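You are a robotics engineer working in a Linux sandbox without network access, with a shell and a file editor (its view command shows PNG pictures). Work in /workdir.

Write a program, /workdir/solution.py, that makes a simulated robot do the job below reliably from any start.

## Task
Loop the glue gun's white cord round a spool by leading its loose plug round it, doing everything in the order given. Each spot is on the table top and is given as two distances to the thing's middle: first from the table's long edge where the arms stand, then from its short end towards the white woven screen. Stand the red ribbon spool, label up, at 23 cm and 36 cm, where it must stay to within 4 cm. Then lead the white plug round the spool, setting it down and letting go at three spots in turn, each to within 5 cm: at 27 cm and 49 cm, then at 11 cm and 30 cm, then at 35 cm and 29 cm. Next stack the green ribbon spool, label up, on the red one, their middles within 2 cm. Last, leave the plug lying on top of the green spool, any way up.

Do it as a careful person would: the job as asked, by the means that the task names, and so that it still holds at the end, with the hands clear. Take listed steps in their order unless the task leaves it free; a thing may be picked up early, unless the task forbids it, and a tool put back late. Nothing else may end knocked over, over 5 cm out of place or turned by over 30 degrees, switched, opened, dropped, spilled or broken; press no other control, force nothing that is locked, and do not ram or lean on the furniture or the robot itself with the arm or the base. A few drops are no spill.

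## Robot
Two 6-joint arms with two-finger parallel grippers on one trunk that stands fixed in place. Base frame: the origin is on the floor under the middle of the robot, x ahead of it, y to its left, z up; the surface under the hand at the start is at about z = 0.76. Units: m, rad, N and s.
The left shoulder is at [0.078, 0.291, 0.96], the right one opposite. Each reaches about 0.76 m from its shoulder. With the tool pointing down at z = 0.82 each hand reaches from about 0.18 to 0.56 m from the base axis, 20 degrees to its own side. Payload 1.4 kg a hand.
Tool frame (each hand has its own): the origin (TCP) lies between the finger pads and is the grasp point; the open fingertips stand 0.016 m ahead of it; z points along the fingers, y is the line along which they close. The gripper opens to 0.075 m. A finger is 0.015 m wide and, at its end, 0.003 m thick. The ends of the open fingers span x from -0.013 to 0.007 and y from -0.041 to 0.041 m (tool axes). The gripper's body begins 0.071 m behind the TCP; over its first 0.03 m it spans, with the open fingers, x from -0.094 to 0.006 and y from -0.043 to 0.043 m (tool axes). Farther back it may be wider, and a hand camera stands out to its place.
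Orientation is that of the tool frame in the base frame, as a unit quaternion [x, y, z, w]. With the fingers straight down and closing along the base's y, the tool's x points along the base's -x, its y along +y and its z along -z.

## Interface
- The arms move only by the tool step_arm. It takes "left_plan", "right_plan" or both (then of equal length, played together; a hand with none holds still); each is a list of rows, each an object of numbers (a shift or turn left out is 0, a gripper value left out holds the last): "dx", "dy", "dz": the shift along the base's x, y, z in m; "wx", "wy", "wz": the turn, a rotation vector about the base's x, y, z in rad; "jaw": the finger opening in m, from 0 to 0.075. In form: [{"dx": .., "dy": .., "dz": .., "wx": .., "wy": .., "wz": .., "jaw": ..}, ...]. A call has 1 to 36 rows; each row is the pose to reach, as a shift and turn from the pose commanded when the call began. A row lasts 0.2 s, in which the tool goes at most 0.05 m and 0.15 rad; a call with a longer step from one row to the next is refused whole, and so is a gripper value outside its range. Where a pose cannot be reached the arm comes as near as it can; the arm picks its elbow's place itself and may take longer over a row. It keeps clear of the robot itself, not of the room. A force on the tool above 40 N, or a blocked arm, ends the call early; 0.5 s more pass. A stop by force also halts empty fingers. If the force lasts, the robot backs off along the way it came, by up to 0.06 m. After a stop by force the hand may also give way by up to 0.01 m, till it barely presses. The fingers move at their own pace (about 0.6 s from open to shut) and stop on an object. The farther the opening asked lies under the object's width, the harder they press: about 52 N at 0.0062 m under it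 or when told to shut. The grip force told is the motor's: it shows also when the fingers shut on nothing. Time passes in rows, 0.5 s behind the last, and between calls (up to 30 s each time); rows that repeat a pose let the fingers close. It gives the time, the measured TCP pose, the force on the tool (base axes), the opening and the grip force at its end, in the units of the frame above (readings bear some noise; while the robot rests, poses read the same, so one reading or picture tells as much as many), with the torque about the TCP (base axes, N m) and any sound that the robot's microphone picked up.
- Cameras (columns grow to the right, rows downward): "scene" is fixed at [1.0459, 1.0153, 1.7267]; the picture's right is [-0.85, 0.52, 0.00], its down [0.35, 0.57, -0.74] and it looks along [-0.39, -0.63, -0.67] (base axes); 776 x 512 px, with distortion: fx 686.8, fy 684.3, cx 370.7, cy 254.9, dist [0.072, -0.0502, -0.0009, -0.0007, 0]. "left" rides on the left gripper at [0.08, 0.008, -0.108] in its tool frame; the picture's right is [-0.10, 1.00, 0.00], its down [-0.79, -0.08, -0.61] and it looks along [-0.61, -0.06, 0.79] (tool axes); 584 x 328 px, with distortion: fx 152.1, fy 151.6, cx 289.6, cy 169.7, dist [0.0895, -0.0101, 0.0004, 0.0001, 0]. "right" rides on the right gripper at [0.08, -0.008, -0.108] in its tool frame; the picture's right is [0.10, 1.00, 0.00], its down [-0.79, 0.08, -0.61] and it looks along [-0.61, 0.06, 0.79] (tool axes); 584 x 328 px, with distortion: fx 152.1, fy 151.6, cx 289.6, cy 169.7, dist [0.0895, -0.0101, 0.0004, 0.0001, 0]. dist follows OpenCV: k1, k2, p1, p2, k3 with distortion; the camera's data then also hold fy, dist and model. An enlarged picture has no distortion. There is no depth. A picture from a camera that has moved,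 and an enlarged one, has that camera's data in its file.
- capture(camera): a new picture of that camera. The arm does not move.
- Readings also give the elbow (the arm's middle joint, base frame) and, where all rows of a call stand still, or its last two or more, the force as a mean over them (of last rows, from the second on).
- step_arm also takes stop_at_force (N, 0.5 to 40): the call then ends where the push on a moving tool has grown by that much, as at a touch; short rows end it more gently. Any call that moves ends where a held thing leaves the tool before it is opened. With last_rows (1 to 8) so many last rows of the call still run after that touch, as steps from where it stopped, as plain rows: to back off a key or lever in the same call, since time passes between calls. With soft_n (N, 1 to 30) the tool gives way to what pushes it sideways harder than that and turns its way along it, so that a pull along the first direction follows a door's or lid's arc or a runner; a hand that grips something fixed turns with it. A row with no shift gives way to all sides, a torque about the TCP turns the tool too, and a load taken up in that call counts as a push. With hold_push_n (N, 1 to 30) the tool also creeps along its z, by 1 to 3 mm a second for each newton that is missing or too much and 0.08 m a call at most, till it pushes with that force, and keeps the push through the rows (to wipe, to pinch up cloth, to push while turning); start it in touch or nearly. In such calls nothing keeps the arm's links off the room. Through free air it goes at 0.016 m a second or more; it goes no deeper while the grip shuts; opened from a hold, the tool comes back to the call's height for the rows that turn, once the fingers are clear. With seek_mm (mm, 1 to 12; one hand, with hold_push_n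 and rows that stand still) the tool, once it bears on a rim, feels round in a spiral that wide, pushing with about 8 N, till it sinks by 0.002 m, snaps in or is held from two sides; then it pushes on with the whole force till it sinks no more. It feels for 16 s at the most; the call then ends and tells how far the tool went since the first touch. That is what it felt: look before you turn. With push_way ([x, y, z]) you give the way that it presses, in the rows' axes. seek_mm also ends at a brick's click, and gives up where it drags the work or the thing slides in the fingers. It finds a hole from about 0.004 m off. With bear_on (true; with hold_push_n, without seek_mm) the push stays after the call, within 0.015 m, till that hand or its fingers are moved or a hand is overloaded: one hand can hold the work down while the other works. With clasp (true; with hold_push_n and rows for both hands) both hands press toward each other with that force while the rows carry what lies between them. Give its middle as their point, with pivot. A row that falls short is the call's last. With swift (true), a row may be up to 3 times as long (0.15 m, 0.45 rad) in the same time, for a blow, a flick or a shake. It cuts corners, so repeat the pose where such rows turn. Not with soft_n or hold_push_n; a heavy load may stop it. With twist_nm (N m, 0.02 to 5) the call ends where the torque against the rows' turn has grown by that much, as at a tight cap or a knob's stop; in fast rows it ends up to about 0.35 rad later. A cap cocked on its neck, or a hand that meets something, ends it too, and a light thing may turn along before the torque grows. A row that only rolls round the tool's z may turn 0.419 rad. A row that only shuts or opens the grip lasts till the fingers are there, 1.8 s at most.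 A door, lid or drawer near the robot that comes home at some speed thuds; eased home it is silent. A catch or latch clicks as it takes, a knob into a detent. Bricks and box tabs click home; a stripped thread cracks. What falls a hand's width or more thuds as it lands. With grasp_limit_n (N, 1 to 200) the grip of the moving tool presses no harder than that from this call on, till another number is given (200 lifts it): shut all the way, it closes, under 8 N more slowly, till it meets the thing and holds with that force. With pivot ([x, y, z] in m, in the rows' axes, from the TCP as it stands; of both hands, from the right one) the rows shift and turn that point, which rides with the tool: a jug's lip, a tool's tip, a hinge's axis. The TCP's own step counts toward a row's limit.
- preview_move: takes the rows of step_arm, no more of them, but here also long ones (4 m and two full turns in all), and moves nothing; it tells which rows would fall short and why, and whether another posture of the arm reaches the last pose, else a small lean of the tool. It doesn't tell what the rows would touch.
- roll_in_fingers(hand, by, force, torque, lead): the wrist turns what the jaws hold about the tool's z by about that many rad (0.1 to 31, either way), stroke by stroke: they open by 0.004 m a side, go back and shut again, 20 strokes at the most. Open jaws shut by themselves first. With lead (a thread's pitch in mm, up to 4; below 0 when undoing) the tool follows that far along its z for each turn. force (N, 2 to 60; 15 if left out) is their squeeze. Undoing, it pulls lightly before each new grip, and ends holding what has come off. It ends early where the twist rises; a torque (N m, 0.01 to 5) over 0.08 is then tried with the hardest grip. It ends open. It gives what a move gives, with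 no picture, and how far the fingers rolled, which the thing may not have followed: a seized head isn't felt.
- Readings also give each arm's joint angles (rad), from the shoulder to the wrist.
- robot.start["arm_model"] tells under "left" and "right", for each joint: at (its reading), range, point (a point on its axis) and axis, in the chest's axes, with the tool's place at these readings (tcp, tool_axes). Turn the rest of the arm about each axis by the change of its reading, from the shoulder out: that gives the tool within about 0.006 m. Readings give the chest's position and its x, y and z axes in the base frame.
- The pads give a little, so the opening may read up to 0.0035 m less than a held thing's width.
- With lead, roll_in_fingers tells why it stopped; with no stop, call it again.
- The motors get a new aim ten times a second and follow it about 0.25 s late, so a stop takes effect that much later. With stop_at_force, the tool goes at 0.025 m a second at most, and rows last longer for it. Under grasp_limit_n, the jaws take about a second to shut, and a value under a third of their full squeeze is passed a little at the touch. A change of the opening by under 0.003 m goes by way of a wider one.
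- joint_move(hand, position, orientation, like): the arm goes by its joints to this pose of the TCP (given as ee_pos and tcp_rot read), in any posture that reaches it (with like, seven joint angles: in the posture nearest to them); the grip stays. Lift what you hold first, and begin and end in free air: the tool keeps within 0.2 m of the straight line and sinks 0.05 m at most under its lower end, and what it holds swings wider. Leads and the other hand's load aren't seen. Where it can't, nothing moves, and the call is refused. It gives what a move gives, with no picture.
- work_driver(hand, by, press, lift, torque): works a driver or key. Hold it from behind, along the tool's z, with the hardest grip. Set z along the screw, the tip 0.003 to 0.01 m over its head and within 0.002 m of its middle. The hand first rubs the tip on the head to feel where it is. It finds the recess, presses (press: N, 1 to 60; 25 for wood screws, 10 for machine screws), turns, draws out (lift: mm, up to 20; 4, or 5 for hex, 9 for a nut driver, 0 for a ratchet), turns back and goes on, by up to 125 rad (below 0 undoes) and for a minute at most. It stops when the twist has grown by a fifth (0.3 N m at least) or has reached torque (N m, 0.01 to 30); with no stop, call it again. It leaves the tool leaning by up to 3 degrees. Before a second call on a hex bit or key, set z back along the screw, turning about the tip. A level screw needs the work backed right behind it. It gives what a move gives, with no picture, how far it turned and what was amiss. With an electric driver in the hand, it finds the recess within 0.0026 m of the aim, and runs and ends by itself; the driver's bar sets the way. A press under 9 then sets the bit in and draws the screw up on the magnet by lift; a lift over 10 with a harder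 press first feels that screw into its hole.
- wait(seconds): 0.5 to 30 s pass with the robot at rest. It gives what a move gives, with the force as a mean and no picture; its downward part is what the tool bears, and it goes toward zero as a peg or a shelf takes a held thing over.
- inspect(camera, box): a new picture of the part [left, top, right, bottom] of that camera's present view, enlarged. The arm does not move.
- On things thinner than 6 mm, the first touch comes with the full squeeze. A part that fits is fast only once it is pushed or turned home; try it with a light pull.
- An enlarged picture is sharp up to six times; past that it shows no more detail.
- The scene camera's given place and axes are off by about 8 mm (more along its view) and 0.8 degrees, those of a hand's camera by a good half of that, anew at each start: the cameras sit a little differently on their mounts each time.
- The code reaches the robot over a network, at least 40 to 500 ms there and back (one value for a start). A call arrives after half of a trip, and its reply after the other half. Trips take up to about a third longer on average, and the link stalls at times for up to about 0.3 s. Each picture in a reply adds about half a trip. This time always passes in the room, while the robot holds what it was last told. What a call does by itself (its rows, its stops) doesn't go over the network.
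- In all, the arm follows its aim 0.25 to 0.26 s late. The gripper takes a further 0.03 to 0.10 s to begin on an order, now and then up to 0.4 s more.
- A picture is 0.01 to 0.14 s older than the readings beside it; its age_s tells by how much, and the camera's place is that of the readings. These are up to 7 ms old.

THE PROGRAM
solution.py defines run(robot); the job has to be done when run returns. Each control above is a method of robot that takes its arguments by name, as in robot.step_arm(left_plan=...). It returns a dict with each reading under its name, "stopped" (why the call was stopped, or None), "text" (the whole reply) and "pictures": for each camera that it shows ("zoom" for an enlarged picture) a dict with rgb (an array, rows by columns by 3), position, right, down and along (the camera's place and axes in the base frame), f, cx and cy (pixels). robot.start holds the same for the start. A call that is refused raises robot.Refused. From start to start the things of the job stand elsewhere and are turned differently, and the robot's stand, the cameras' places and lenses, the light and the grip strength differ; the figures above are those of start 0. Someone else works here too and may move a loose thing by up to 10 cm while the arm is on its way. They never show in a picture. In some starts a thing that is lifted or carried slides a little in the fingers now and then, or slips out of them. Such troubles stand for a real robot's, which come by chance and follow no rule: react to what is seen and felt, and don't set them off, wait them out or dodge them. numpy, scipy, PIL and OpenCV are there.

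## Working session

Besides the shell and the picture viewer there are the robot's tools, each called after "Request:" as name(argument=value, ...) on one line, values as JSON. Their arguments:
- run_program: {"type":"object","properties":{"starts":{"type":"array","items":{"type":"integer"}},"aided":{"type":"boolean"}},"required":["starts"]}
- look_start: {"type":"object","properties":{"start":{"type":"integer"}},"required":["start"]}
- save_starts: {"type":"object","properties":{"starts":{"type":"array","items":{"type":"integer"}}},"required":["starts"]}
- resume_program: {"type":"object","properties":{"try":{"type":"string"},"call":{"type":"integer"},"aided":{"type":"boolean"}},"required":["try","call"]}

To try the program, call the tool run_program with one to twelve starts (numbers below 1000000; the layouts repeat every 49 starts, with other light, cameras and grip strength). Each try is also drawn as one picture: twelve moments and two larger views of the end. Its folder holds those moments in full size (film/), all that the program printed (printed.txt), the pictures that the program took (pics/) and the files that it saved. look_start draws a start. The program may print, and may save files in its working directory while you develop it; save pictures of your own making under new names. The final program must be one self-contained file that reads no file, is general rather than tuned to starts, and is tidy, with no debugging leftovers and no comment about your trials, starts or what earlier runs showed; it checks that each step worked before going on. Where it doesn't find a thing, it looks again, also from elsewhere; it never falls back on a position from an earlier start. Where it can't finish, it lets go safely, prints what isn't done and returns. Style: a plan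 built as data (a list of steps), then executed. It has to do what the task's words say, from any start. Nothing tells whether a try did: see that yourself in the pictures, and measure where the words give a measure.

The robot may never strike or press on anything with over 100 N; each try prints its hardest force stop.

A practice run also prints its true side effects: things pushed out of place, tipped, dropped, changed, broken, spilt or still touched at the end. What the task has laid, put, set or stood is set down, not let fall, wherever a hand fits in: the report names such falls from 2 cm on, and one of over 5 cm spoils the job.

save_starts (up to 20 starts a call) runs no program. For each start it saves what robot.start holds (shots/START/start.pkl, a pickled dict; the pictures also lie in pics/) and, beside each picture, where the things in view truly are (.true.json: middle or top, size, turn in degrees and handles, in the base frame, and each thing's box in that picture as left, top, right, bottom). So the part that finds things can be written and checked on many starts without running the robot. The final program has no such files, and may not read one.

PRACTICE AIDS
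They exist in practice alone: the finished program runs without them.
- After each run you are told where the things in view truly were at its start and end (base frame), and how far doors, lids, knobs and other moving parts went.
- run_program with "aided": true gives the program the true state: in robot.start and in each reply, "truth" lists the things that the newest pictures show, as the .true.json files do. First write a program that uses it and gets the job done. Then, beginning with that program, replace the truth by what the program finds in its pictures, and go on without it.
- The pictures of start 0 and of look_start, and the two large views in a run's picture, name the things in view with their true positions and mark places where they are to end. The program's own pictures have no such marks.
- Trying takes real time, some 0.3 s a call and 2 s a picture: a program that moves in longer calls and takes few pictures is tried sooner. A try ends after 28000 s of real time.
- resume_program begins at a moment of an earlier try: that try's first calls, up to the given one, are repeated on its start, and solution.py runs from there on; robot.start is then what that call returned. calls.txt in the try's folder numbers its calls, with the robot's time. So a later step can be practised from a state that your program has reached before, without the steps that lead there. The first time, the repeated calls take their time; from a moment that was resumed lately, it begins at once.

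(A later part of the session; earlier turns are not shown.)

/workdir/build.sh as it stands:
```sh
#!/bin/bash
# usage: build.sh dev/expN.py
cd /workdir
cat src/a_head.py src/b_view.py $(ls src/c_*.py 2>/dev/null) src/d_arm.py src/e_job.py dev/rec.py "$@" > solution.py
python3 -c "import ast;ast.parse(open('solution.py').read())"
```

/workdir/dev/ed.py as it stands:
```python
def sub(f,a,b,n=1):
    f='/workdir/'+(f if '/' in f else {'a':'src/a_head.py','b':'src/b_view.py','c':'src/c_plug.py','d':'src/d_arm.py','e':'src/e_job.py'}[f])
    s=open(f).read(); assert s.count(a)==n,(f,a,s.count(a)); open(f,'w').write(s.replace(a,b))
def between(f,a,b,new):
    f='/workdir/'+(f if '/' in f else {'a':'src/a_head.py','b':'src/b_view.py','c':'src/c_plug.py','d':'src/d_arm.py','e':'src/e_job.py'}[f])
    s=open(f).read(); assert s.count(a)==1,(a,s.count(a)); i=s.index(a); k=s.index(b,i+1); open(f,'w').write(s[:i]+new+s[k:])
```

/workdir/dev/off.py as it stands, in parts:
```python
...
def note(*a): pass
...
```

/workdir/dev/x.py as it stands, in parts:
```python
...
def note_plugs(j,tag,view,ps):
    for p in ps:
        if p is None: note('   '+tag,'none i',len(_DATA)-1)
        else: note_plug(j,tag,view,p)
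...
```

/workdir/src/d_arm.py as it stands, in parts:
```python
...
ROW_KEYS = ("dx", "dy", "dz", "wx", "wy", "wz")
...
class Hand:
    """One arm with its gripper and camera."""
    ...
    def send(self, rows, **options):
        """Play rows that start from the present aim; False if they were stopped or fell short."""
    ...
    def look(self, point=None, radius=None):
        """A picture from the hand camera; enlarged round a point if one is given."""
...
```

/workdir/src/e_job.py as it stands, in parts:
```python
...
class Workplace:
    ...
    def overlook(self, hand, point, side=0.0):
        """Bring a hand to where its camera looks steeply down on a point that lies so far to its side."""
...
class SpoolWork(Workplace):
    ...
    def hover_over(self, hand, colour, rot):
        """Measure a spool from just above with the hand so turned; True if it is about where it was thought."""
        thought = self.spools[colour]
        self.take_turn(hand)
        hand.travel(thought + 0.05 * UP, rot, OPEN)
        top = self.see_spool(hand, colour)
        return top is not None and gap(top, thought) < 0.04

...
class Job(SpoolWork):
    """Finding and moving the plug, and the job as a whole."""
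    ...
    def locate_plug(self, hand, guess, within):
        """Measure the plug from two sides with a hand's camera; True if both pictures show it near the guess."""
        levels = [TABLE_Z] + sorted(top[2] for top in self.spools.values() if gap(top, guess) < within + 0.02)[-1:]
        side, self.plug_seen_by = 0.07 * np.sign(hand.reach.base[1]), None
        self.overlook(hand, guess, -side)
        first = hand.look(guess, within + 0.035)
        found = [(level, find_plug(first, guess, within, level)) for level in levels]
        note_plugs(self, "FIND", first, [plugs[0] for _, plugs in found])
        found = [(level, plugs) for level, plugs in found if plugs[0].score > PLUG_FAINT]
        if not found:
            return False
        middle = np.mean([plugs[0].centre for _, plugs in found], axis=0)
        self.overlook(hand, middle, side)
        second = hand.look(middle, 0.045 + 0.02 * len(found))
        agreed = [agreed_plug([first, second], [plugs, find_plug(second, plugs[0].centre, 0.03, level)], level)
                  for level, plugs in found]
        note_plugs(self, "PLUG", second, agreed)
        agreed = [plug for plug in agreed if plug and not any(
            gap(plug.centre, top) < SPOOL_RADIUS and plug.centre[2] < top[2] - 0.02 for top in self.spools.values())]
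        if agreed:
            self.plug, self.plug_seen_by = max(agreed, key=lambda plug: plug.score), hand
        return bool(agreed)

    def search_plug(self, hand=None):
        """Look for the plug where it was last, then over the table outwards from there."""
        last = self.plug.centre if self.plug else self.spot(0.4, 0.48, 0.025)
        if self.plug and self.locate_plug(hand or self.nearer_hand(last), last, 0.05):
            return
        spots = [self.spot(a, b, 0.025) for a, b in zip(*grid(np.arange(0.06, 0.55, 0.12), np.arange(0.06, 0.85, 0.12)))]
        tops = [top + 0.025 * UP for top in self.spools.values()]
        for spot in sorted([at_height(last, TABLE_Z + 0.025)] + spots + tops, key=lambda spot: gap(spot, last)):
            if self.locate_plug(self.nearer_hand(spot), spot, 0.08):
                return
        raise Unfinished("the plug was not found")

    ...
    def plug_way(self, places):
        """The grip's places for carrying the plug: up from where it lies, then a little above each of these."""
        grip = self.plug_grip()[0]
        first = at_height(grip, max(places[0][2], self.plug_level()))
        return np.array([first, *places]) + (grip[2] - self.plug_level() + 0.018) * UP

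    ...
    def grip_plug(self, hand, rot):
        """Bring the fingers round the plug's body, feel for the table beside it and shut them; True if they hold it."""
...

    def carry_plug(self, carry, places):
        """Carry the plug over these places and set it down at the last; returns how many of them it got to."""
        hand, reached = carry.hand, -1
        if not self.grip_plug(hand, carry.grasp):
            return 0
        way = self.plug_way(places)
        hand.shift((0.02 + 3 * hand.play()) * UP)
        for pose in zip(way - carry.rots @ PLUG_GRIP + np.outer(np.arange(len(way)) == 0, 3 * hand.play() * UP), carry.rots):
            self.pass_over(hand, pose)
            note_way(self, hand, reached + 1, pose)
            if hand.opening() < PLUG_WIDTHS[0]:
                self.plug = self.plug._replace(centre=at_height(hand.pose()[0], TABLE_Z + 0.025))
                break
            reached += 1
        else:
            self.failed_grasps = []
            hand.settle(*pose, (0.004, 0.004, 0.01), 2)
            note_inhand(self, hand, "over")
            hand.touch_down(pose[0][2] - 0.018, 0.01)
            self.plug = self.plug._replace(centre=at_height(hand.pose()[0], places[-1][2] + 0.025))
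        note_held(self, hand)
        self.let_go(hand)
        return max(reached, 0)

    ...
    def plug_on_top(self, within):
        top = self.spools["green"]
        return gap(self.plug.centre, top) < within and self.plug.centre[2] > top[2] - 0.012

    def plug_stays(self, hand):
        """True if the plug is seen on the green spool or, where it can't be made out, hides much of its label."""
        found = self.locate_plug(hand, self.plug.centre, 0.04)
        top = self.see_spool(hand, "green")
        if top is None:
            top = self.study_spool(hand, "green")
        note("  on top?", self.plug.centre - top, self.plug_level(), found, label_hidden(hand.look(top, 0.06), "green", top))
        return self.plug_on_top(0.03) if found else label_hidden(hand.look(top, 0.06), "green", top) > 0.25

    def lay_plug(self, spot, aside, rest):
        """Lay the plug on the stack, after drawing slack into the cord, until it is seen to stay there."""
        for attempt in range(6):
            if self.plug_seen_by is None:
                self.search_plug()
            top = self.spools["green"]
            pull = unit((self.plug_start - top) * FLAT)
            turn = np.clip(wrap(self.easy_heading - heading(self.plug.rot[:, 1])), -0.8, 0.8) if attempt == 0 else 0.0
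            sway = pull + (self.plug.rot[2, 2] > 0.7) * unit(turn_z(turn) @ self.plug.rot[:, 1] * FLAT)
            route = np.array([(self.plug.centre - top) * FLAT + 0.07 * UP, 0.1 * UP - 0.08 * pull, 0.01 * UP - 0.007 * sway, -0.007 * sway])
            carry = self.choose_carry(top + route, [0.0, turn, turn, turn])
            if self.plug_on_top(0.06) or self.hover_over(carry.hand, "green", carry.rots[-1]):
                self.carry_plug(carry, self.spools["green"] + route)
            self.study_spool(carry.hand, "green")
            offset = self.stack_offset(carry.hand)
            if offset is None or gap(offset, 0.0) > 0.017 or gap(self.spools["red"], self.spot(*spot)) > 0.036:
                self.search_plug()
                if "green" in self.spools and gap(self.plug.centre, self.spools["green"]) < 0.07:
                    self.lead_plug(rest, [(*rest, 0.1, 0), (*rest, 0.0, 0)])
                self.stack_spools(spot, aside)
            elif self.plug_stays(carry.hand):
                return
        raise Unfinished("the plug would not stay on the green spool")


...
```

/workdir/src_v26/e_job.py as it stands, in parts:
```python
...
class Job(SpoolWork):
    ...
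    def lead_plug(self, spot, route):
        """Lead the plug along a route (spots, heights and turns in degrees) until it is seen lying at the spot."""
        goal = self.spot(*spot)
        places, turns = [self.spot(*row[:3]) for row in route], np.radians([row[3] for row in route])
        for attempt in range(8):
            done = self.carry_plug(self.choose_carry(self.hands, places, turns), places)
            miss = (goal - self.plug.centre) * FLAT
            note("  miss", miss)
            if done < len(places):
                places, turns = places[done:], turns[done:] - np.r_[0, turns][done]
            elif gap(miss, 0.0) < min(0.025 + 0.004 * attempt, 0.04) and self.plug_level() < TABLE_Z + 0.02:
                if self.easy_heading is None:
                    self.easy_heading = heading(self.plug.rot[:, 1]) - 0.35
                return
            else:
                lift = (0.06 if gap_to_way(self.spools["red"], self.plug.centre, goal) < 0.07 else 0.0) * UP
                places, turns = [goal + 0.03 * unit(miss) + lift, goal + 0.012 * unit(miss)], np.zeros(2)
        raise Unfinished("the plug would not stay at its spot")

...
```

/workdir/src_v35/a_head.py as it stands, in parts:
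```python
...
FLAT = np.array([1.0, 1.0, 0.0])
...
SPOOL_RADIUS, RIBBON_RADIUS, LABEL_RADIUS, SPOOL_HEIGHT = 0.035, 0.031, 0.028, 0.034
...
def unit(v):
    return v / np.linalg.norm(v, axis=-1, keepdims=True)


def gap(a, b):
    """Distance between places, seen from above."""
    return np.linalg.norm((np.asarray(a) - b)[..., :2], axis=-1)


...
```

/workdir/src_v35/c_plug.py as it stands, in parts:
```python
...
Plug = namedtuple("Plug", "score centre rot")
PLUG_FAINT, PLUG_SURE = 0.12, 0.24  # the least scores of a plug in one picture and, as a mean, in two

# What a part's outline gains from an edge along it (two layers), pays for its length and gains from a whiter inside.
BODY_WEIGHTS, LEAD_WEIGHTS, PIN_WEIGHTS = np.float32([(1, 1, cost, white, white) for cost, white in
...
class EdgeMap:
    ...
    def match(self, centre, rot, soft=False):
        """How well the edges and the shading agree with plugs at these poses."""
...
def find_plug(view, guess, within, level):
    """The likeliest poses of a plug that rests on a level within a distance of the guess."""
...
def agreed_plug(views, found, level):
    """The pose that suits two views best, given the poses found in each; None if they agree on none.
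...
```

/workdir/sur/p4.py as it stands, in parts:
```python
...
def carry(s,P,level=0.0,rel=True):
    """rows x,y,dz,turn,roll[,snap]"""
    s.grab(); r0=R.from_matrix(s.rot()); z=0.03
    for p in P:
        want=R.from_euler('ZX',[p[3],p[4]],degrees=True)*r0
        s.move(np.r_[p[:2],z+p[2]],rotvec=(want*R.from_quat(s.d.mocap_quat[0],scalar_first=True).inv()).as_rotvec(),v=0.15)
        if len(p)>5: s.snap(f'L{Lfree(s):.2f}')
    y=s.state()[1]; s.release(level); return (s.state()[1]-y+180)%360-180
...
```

```bash
cd /workdir; sed -n '/STEP lay/,$p' runs/035_start294037/log.txt | sed -e 's/  */ /g' | cut -c1-190 | head -70; cat dev/pk.py
```

```text
STEP lay the plug on the green spool call 313
 plan left 0.2 [29. -0. -0. -0.]
 plan right 5.6826 [ 52. 23. -40. 43.]
 spool green l [-0.1 1.1 7.9] 1.30 err [-0.3 0.8 1.1] i 70 call 316
 TRACK 0.34 [12.9 7.2 2. ] 156/-1/-82 el44 | [12.5 7.1 1.5] 153.0 80 i 71 call 319
 down 0.0027 -0.0188 r 0.5165 [11.9 4. 1.6 4.7 1.6 0.3 0.6 0.4]
 TRACK 0.35 [12. 7.2 2.1] 154/1/-80 el27 | [12.5 7.1 1.5] 153.0 80 i 72 call 330
 opening 0.0399 [-0.005 0.0029 -0.0014] level 0.0066
 INHAND grip [-0.7 -0.9 1.2] -163.0 89 0.0399 i 73
 WAY 0 l [12.1 8.2 19.1] off [-0.1 -0. 0.6] 1 0.0399
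 WAY 1 l [12.7 7.4 19.8] off [-0.1 -0.2 -0.5] 1 0.0399
 WAY 2 l [-5.5 7.1 22.2] off [-0.4 -0.1 0.1] 0 0.0399
 WAY 3 l [-1.2 2.1 13.2] off [ 0.4 -0.3 0.1] 1 0.0399
 WAY 4 l [-0.7 1.8 12.7] off [-0.1 -0.1 -0.4] 1 0.0399
 INHAND over [-0.7 -0.3 1.4] -145.0 89 0.0399 i 74
 down -0.0128 -0.0134 r 0.4011 [9.9 4.1 4.7 3.2 4.5 3.5 3.9 2.1 0.5 0.3]
 HELD [-0.6 1.7 9.4] 0.04
end.h plug [0.3 0.8 8.5] -142.0 89 [0.1 0.3 1.7] [0.4 0.2 5.1] call 353 t 592.4
 spool green l [0.5 0.4 6.8] 1.01 err [0.1 0.3 0. ] i 76 call 359
 spool green l [-0.3 0.8 8. ] 1.12 err [-0.7 0.7 1.2] i 77 call 362
 FOOT [ 0.1 -0.1 0. ] [0.1 0.3 3.4] [0.4 0.1 6.8] i 78
 FIND 0.07 [ 6.4 -0.8 4.6] 170/26/-0 el56 | [3.7 0.7 8. ] 165.0 59 i 79 call 366
 FIND 0.04 [4.7 1.6 8.7] 164/44/5 el57 | [3.7 0.7 8. ] 165.0 59 i 79 call 366
 spool green l [1. 1.1 6.9] 0.99 err [0.6 1. 0.1] i 80 call 367
 on top? [-0.0155 0.0066 0.0346] 0.8412 False 0.0
 FIND -0.00 [ 6.7 -1.2 3.8] -155/-54/56 el56 | [3.7 0.7 8. ] 165.0 59 i 83 call 371
 FIND 0.05 [4.8 1. 8.3] 143/41/21 el56 | [3.7 0.7 8. ] 165.0 59 i 83 call 371
 FIND 0.01 [ 7.2 -2.6 2.2] -99/-4/58 el55 | [3.7 0.7 8. ] 165.0 59 i 84 call 373
 FIND 0.08 [4.6 1.5 8.5] 165/44/5 el56 | [3.7 0.7 8. ] 165.0 59 i 84 call 373
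 FIND 0.06 [ 7.6 -0.7 2.4] 168/30/-3 el58 | [3.7 0.7 8. ] 165.0 59 i 85 call 376
 FIND 0.02 [4.6 1.4 8.4] 143/53/21 el57 | [3.7 0.7 8. ] 165.0 59 i 85 call 376
 FIND -0.02 [ 7. -3. 2.3] -174/-53/-159 el55 | [3.7 0.7 8. ] 165.0 59 i 86 call 379
 FIND 0.04 [4.7 1.3 8.7] 165/44/4 el56 | [3.7 0.7 8. ] 165.0 59 i 86 call 379
 FIND 0.05 [-2.9 -0.4 3.1] -50/1/10 el55 | [3.7 0.7 8. ] 165.0 59 i 87 call 382
 FIND 0.12 [ 0.7 9.2 10.9] -167/11/-7 el57 | [3.7 0.7 8. ] 165.0 59 i 87 call 382
 PLUG none i 88
 FIND 0.11 [ 9.9 -6.9 -3.9] 155/-12/44 el49 | [3.7 0.7 8. ] 165.0 59 i 89 call 388
 FIND -0.07 [ 2.5 3.3 10.8] -137/-25/-3 el47 | [3.7 0.7 8. ] 165.0 59 i 89 call 388
 FIND -0.14 [ 1. -2.8 2.3] 79/24/-4 el68 | [3.7 0.7 8. ] 165.0 59 i 90 call 391
 FIND -0.15 [ 0.7 0.6 10.5] 133/-61/-36 el65 | [3.7 0.7 8. ] 165.0 59 i 90 call 391
 FIND 0.25 [ 3.5 -0.4 2.2] 171/27/-9 el78 | [3.7 0.7 8. ] 165.0 59 i 91 call 394
 FIND 0.39 [4. 0.4 8. ] 160/44/10 el77 | [3.7 0.7 8. ] 165.0 59 i 91 call 394
 PLUG none i 92
 PLUG none i 92
 FIND 0.04 [3.2 6.7 2.1] 161/0/52 el47 | [3.7 0.7 8. ] 165.0 59 i 93 call 400
 FIND -0.05 [-23.8 9.9 2.9] -88/-26/4 el71 | [3.7 0.7 8. ] 165.0 59 i 94 call 403
 FIND -0.07 [14.3 16.2 2.3] -27/-10/-49 el50 | [3.7 0.7 8. ] 165.0 59 i 95 call 406
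 FIND -0.13 [-24.9 -2.4 3.3] -100/-18/-54 el65 | [3.7 0.7 8. ] 165.0 59 i 96 call 409
 FIND 0.01 [12.2 0.6 3.2] -42/-31/-16 el56 | [3.7 0.7 8. ] 165.0 59 i 97 call 412
 FIND -0.11 [-11.3 -10.9 2.9] 159/-52/-35 el54 | [3.7 0.7 8. ] 165.0 59 i 98 call 417
 FIND -0.03 [26.7 -6.1 1.6] -48/-25/71 el52 | [3.7 0.7 8. ] 165.0 59 i 99 call 422
 FIND -0.02 [ 10.8 -20.2 3.5] -24/-53/-9 el70 | [3.7 0.7 8. ] 165.0 59 i 100 call 427
 FIND 0.04 [-24.6 14.6 3.9] -120/-43/-25 el63 | [3.7 0.7 8. ] 165.0 59 i 101 call 432
 FIND -0.02 [27.2 21.4 2.5] -87/-37/8 el54 | [3.7 0.7 8. ] 165.0 59 i 102 call 435
 FIND 0.12 [-24.8 -9.8 3. ] 96/-17/9 el53 | [3.7 0.7 8. ] 165.0 59 i 103 call 440
 PLUG none i 104
 FIND -0.02 [ 25.9 -20.6 3.4] 61/-8/-55 el55 | [3.7 0.7 8. ] 165.0 59 i 105 call 446
 FIND 0.19 [ 1.8 38.3 1.9] 4/-30/97 el60 | [3.7 0.7 8. ] 165.0 59 i 106 call 451
 PLUG none i 107
 FIND 0.10 [ 7.4 38.3 1.2] 4/-28/98 el62 | [3.7 0.7 8. ] 165.0 59 i 108 call 457
 FIND -0.15 [40.3 11.6 2.4] 29/-15/-67 el43 | [3.7 0.7 8. ] 165.0 59 i 109 call 460
 FIND 0.05 [ 3.4 -31.9 3.1] 48/-39/-134 el65 | [3.7 0.7 8. ] 165.0 59 i 110 call 465
 FIND 0.29 [ 43.1 -10.1 2.4] 16/7/-1 el34 | [3.7 0.7 8. ] 165.0 59 i 111 call 470
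 PLUG none i 112
 FIND 0.16 [ 4.9 -32.9 2.4] -2/-4/-13 el69 | [3.7 0.7 8. ] 165.0 59 i 113 call 478
 PLUG none i 114
 FIND -0.18 [-25.5 36.6 3.8] -88/11/-15 el86 | [3.7 0.7 8. ] 165.0 59 i 115 call 486
 FIND -0.07 [24.2 41. 1.8] -1/0/51 el58 | [3.7 0.7 8. ] 165.0 59 i 116 call 489
 FIND 0.01 [39.9 23. 3.1] -31/-59/86 el41 | [3.7 0.7 8. ] 165.0 59 i 117 call 492
 FIND -0.06 [-23.5 -27.1 2.6] 96/-26/-17 el64 | [3.7 0.7 8. ] 165.0 59 i 118 call 497
"""pk.py 021_46:2,3 021_12:5,6 -> sheet of recorded pictures"""
import sys; sys.path.insert(0,'/workdir/dev')
from sheet import *
ims=[];L=[]
for a in sys.argv[1:]:
    r,k=a.split(':'); D=data('/workdir/runs/'+r.replace('_','_start'))
    for i in map(int,k.split(',')): ims.append(D[i]['pic']['rgb']); L.append(f'{r} {i}')
n=min(len(ims),3 if len(ims)<7 else 4); sheet(ims,w=1400//max(n,3),cols=n,labels=L,aspect=0.58)
```

```bash
cd /workdir/dev; python3 pk.py 035_294037:74,77,79,80,91,92
```

```text
(no output)
```

View /workdir/dev/a.png

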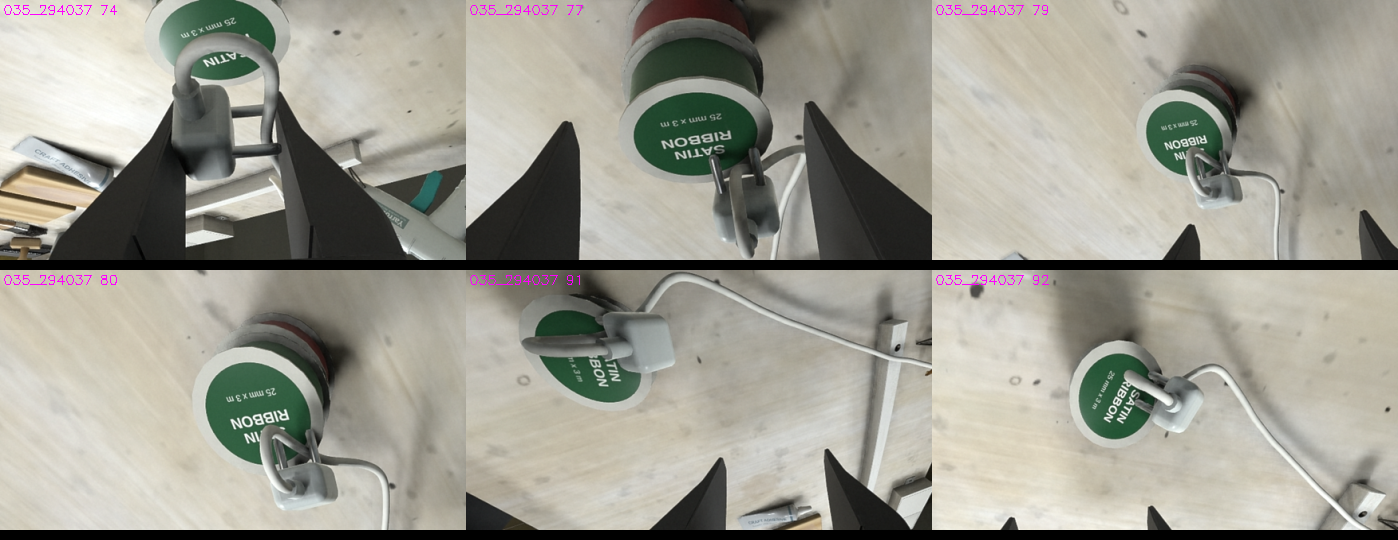

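```bash
cd /workdir; cat > dev/fs.py <<'E'
import re,glob,numpy as np
V=lambda s:np.array(s.split(),float)
good=[];bad=[]
for f in sorted(glob.glob('runs/02[5-9]*/log.txt')+glob.glob('runs/03*/log.txt')):
    T=open(f).read().split('\n'); best={}
    for n,l in enumerate(T):
        m=re.match(r'\s*FIND (\S+) \[(.*?)\] \S+ el\d+ \| \[(.*?)\] \S+ \S+ i (\d+)',l)
        if m:
            r=(float(m[1]),np.linalg.norm(V(m[2])-V(m[3])),f.split('/')[1],m[4],V(m[2]),any('PLUG 0' in x for x in T[n+1:n+8] if 1))
            if m[4] not in best or r[0]>best[m[4]][0]: best[m[4]]=r
    for r in best.values(): (good if r[1]<3 else bad).append(r)
print(len(good),np.percentile([g[0] for g in good],[1,5,25,50,75])); print(len(bad))
for b in sorted(bad,key=lambda b:-b[0])[:14]: print(b)
print('good, strong, but not agreed:',[(g[2],g[3],g[0]) for g in good if g[0]>0.3 and not g[5]])
E
python3 dev/fs.py; sed -n '/STEP lay/,$p' runs/035_start147014/log.txt | sed -e 's/  */ /g' | cut -c1-170 | tail -14
```

```text
753 [0.23  0.356 0.51  0.61  0.71 ]
153
(0.79, np.float64(3.6783148315499044), '035_start110254', '40', array([  3.1, -15. ,   1.2]), True)
(0.68, np.float64(4.960846701924984), '025_start72', '75', array([ 0.8, -3.9,  3.9]), True)
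(0.67, np.float64(5.7835974963685), '026_start72', '83', array([ 2.9, -3.8,  3.2]), True)
(0.66, np.float64(5.866856057549051), '025_start72', '68', array([ 1.1, -4.3,  3.1]), True)
(0.66, np.float64(4.648655719667783), '025_start72', '77', array([ 0.8, -3.8,  4.2]), True)
(0.65, np.float64(6.500769185258002), '026_start72', '78', array([ 3.3, -4.1,  2.6]), True)
(0.65, np.float64(5.445181356024792), '034_start72', '73', array([ 2. , -3.1,  3.5]), True)
(0.64, np.float64(4.16293165929973), '026_start76', '82', array([0.9, 1. , 3. ]), True)
(0.64, np.float64(4.221374183841087), '033_start5000', '76', array([-2.4, -5.8,  3.8]), True)
(0.63, np.float64(6.73349834781297), '034_start1027', '39', array([  4.8, -17.2,  -2.2]), True)
(0.62, np.float64(4.342810150121694), '025_start76', '64', array([1.2, 1.6, 2.6]), True)
(0.6, np.float64(5.517245689653488), '032_start325', '100', array([-0.7, -3.4,  4. ]), True)
(0.58, np.float64(7.074602462329597), '029_start65', '62', array([13.1,  4. , -4. ]), True)
(0.58, np.float64(5.127377497317707), '033_start7777', '80', array([ 2.6, -3.3,  4. ]), True)
good, strong, but not agreed: [('031_start3', '38', 0.75), ('031_start3', '40', 0.75), ('031_start3', '50', 0.45), ('031_start3', '52', 0.46), ('031_start3', '54', 0.5), ('031_start3', '56', 0.47), ('035_start294037', '91', 0.39)]
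end.h plug [-0.1 1.4 8.3] -44.0 35 [ 1.6 -0.1 1.7] [ 1.8 -0.6 5.1] call 458 t 708.6
 spool green l [ 1.9 -0.5 7.1] 0.89 err [0.2 0.3 0.3] i 90 call 464
 spool green l [ 1. -0. 7.9] 0.88 err [-0.7 0.8 1.1] i 91 call 467
 FOOT [0.2 0. 0. ] [ 1.5 -0.3 3.4] [ 1.7 -0.8 6.8] i 92
 FIND 0.44 [ 1.1 -0.6 3.5] -46/-1/6 el70 | [-0.5 1.6 7.8] -44.0 26 i 93 call 471
 FIND 0.33 [0.2 1.3 8.6] -46/-14/1 el71 | [-0.5 1.6 7.8] -44.0 26 i 93 call 471
 heights 46.0 5.0 -2.0 miss 0.0038 [0.4365 0.2528]
 heights -33.0 -23.0 -23.0 miss 0.0022 [0.3348 0.5634]
 PLUG none i 94
 PLUG 0.26 [0. 1.3 8.5] -47/-18/-4 el67 | [-0.5 1.6 7.8] -44.0 26 i 94 call 474
 spool green l [ 1.6 -0.9 7. ] 0.85 err [-0.1 -0.1 0.2] i 95 call 475
 on top? [-0.0159 0.0222 0.0159] 0.8165 True 0.3437
end plug [-0.5 1.6 7.8] -44.0 26 [ 1.5 -0.3 1.7] [ 1.7 -0.8 5.1] call 480 t 754.2
RESULT done
```

```bash
cd /workdir/dev; python3 - <<'E'
from ed import *
between('e','''        self.overlook(hand, middle, side)
        second =''','''    def search_plug''','''        for place, aside in ((middle, side), (guess + [0.0, 0.04, 0.0], -side)):
            self.overlook(hand, place, aside)
            second = hand.look(middle, 0.045 + 0.02 * len(found))
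            agreed = [agreed_plug([first, second], [plugs, find_plug(second, plugs[0].centre, 0.03, level)], level)
                      for level, plugs in found]
            note_plugs(self, "PLUG", second, agreed)
            agreed = [plug for plug in agreed if plug and not any(
                gap(plug.centre, top) < SPOOL_RADIUS and plug.centre[2] < top[2] - 0.02 for top in self.spools.values())]
            if agreed:
                self.plug, self.plug_seen_by = max(agreed, key=lambda plug: plug.score), hand
            if agreed or max(plugs[0].score for _, plugs in found) < PLUG_CLEAR:
                break
        return bool(agreed)

''')
sub('e','''"""Measure the plug from two sides with a hand's camera; True if both pictures show it near the guess."""''',
 '''"""Measure the plug from two places with a hand's camera; True if both pictures show it near the guess."""''')
sub('c','''PLUG_FAINT, PLUG_SURE = 0.12, 0.24  # the least scores of a plug in one picture and, as a mean, in two
''','''PLUG_FAINT, PLUG_SURE = 0.12, 0.24  # the least scores of a plug in one picture and, as a mean, in two
PLUG_CLEAR = 0.32  # a score that is worth another look from near by, if the other side shows nothing
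''')
sub('e','''    def carry_plug(self, carry, places):
        """Carry the plug over these places and set it down at the last; returns how many of them it got to."""
        hand, reached = carry.hand, -1
        if not self.grip_plug(hand, carry.grasp):
            return 0
        way = self.plug_way(places)
''','''    def carry_plug(self, carry, places, relative=False):
        """Carry the plug over these places and set it down at the last; returns how many of them it got to.

        Relative places were measured together with the plug, and are corrected as its place is.
        """
        hand, planned, reached = carry.hand, self.plug.centre, -1
        if not self.grip_plug(hand, carry.grasp):
            return 0
        way = self.plug_way(places) + relative * (self.plug.centre - planned) * FLAT
''')
sub('e','''    def plug_stays(self, hand):
        """True if the plug is seen on the green spool or,''','''    def plug_stays(self, hand, within):
        """True if the plug is seen well on the green spool or,''')
sub('e','self.plug_on_top(0.03) if found','self.plug_on_top(within) if found')
sub('e','''            if self.plug_on_top(0.06) or self.hover_over(carry.hand, "green", carry.rots[-1]):
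                self.carry_plug(carry, self.spools["green"] + route)
''','''            on_top = self.plug_on_top(0.06)
            if on_top or self.hover_over(carry.hand, "green", carry.rots[-1]):
                self.carry_plug(carry, self.spools["green"] + route, on_top)
''')
sub('e','elif self.plug_stays(carry.hand):','elif self.plug_stays(carry.hand, min(0.02 + 0.003 * attempt, 0.03)):')
sub('e','''for attempt in range(6):
            if self.plug_seen_by''','''for attempt in range(8):
            if self.plug_seen_by''')
E
cat x.py > x2.py; cat >> x2.py <<'E'
_stays=Job.plug_stays; _N=[0]
def _forced(self,hand,within):
    r=_stays(self,hand,within); _N[0]+=1
    if r and _N[0]==1: note('FORCED RELAY'); return False
    return r
Job.plug_stays=_forced
E
cd ..; ./build.sh dev/x2.py; python3 - <<'E'
import re,numpy as np
exec(open('/workdir/src/a_head.py').read()); ROW_KEYS=("dx","dy","dz","wx","wy","wz")
rows=[dict(dx=x) for x in (0.02,0.04,0.06,0.08,0.08)]
for text in ("left hand out of reach, approached as far as the arm can: row 3 (row 3: the arm is stretched; short by 0.014 m and 0.0 rad)","out of reach, x: row 1 (row 1: joint 4 at its end (1 is at the shoulder); short by 0.002 m and 0.14 rad)"):
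    short = re.search(r"out of reach.*?row (\d+).*?short by ([\d.]+) m and ([\d.]+) rad", text)
    before, last = np.reshape([[row.get(key, 0.0) for key in ROW_KEYS] for row in [{}, *rows][:int(short[1]) + 1][-2:]], (2, 2, 3))
    print(last - unit(last - before + 1e-9) * [[float(short[2])], [float(short[3])]])
E
grep -h -B1 -A3 "0.14 rad" runs/03[67]*/log.txt | cut -c1-260
```

```text
[[ 4.60000000e-02 -6.99999965e-10 -6.99999965e-10]
 [ 0.00000000e+00  0.00000000e+00  0.00000000e+00]]
[[ 1.80000000e-02 -9.99999950e-11 -9.99999950e-11]
 [-8.08290377e-02 -8.08290377e-02 -8.08290377e-02]]
```

```bash
cd /workdir/dev; python3 - <<'E'
from ed import *
between('d','''            before, last = np.reshape''','''            self.aim = self.aim[0] + shift''','''            played = np.array([[row.get(key, 0.0) for key in ROW_KEYS] for row in [{}, *rows[:int(short[1])]]])
            last, step = np.reshape([played[-1], played[-1] - played[-2]], (2, 2, 3))
            missed = np.minimum(np.float64(short.group(2, 3)) / (np.linalg.norm(step, axis=1) + 1e-9), 1.0)
            shift, turn = last - missed[:, None] * step
''')
E
cd ..; ./build.sh dev/x2.py; python3 - <<'E'
import re,numpy as np,types
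exec(''.join(open(f'/workdir/src/{f}.py').read() for f in ('a_head','b_view','d_arm')))
rows=[dict(dx=x,wz=x) for x in (0.02,0.04,0.06,0.08,0.08)]
for text in ("left hand out of reach, approached as far as the arm can: row 3 (row 3: the arm is stretched; short by 0.014 m and 0.0 rad)","out of reach, x: row 1 (row 1: joint 4 at its end (1 is at the shoulder); short by 0.002 m and 0.14 rad)","fine"):
    h=Hand.__new__(Hand); h.name='left'; h.aim=(np.zeros(3),np.eye(3)); h.link=types.SimpleNamespace(robot=types.SimpleNamespace(step_arm=lambda **k:dict(text=text,stopped=None)))
    print(h.send(rows),h.aim[0],Rotation.from_matrix(h.aim[1]).as_rotvec())
E
```

```text
False [0.046 0.    0.   ] [0.   0.   0.06]
False [0.018 0.    0.   ] [0. 0. 0.]
True [0. 0. 0.] [0. 0. 0.]
```

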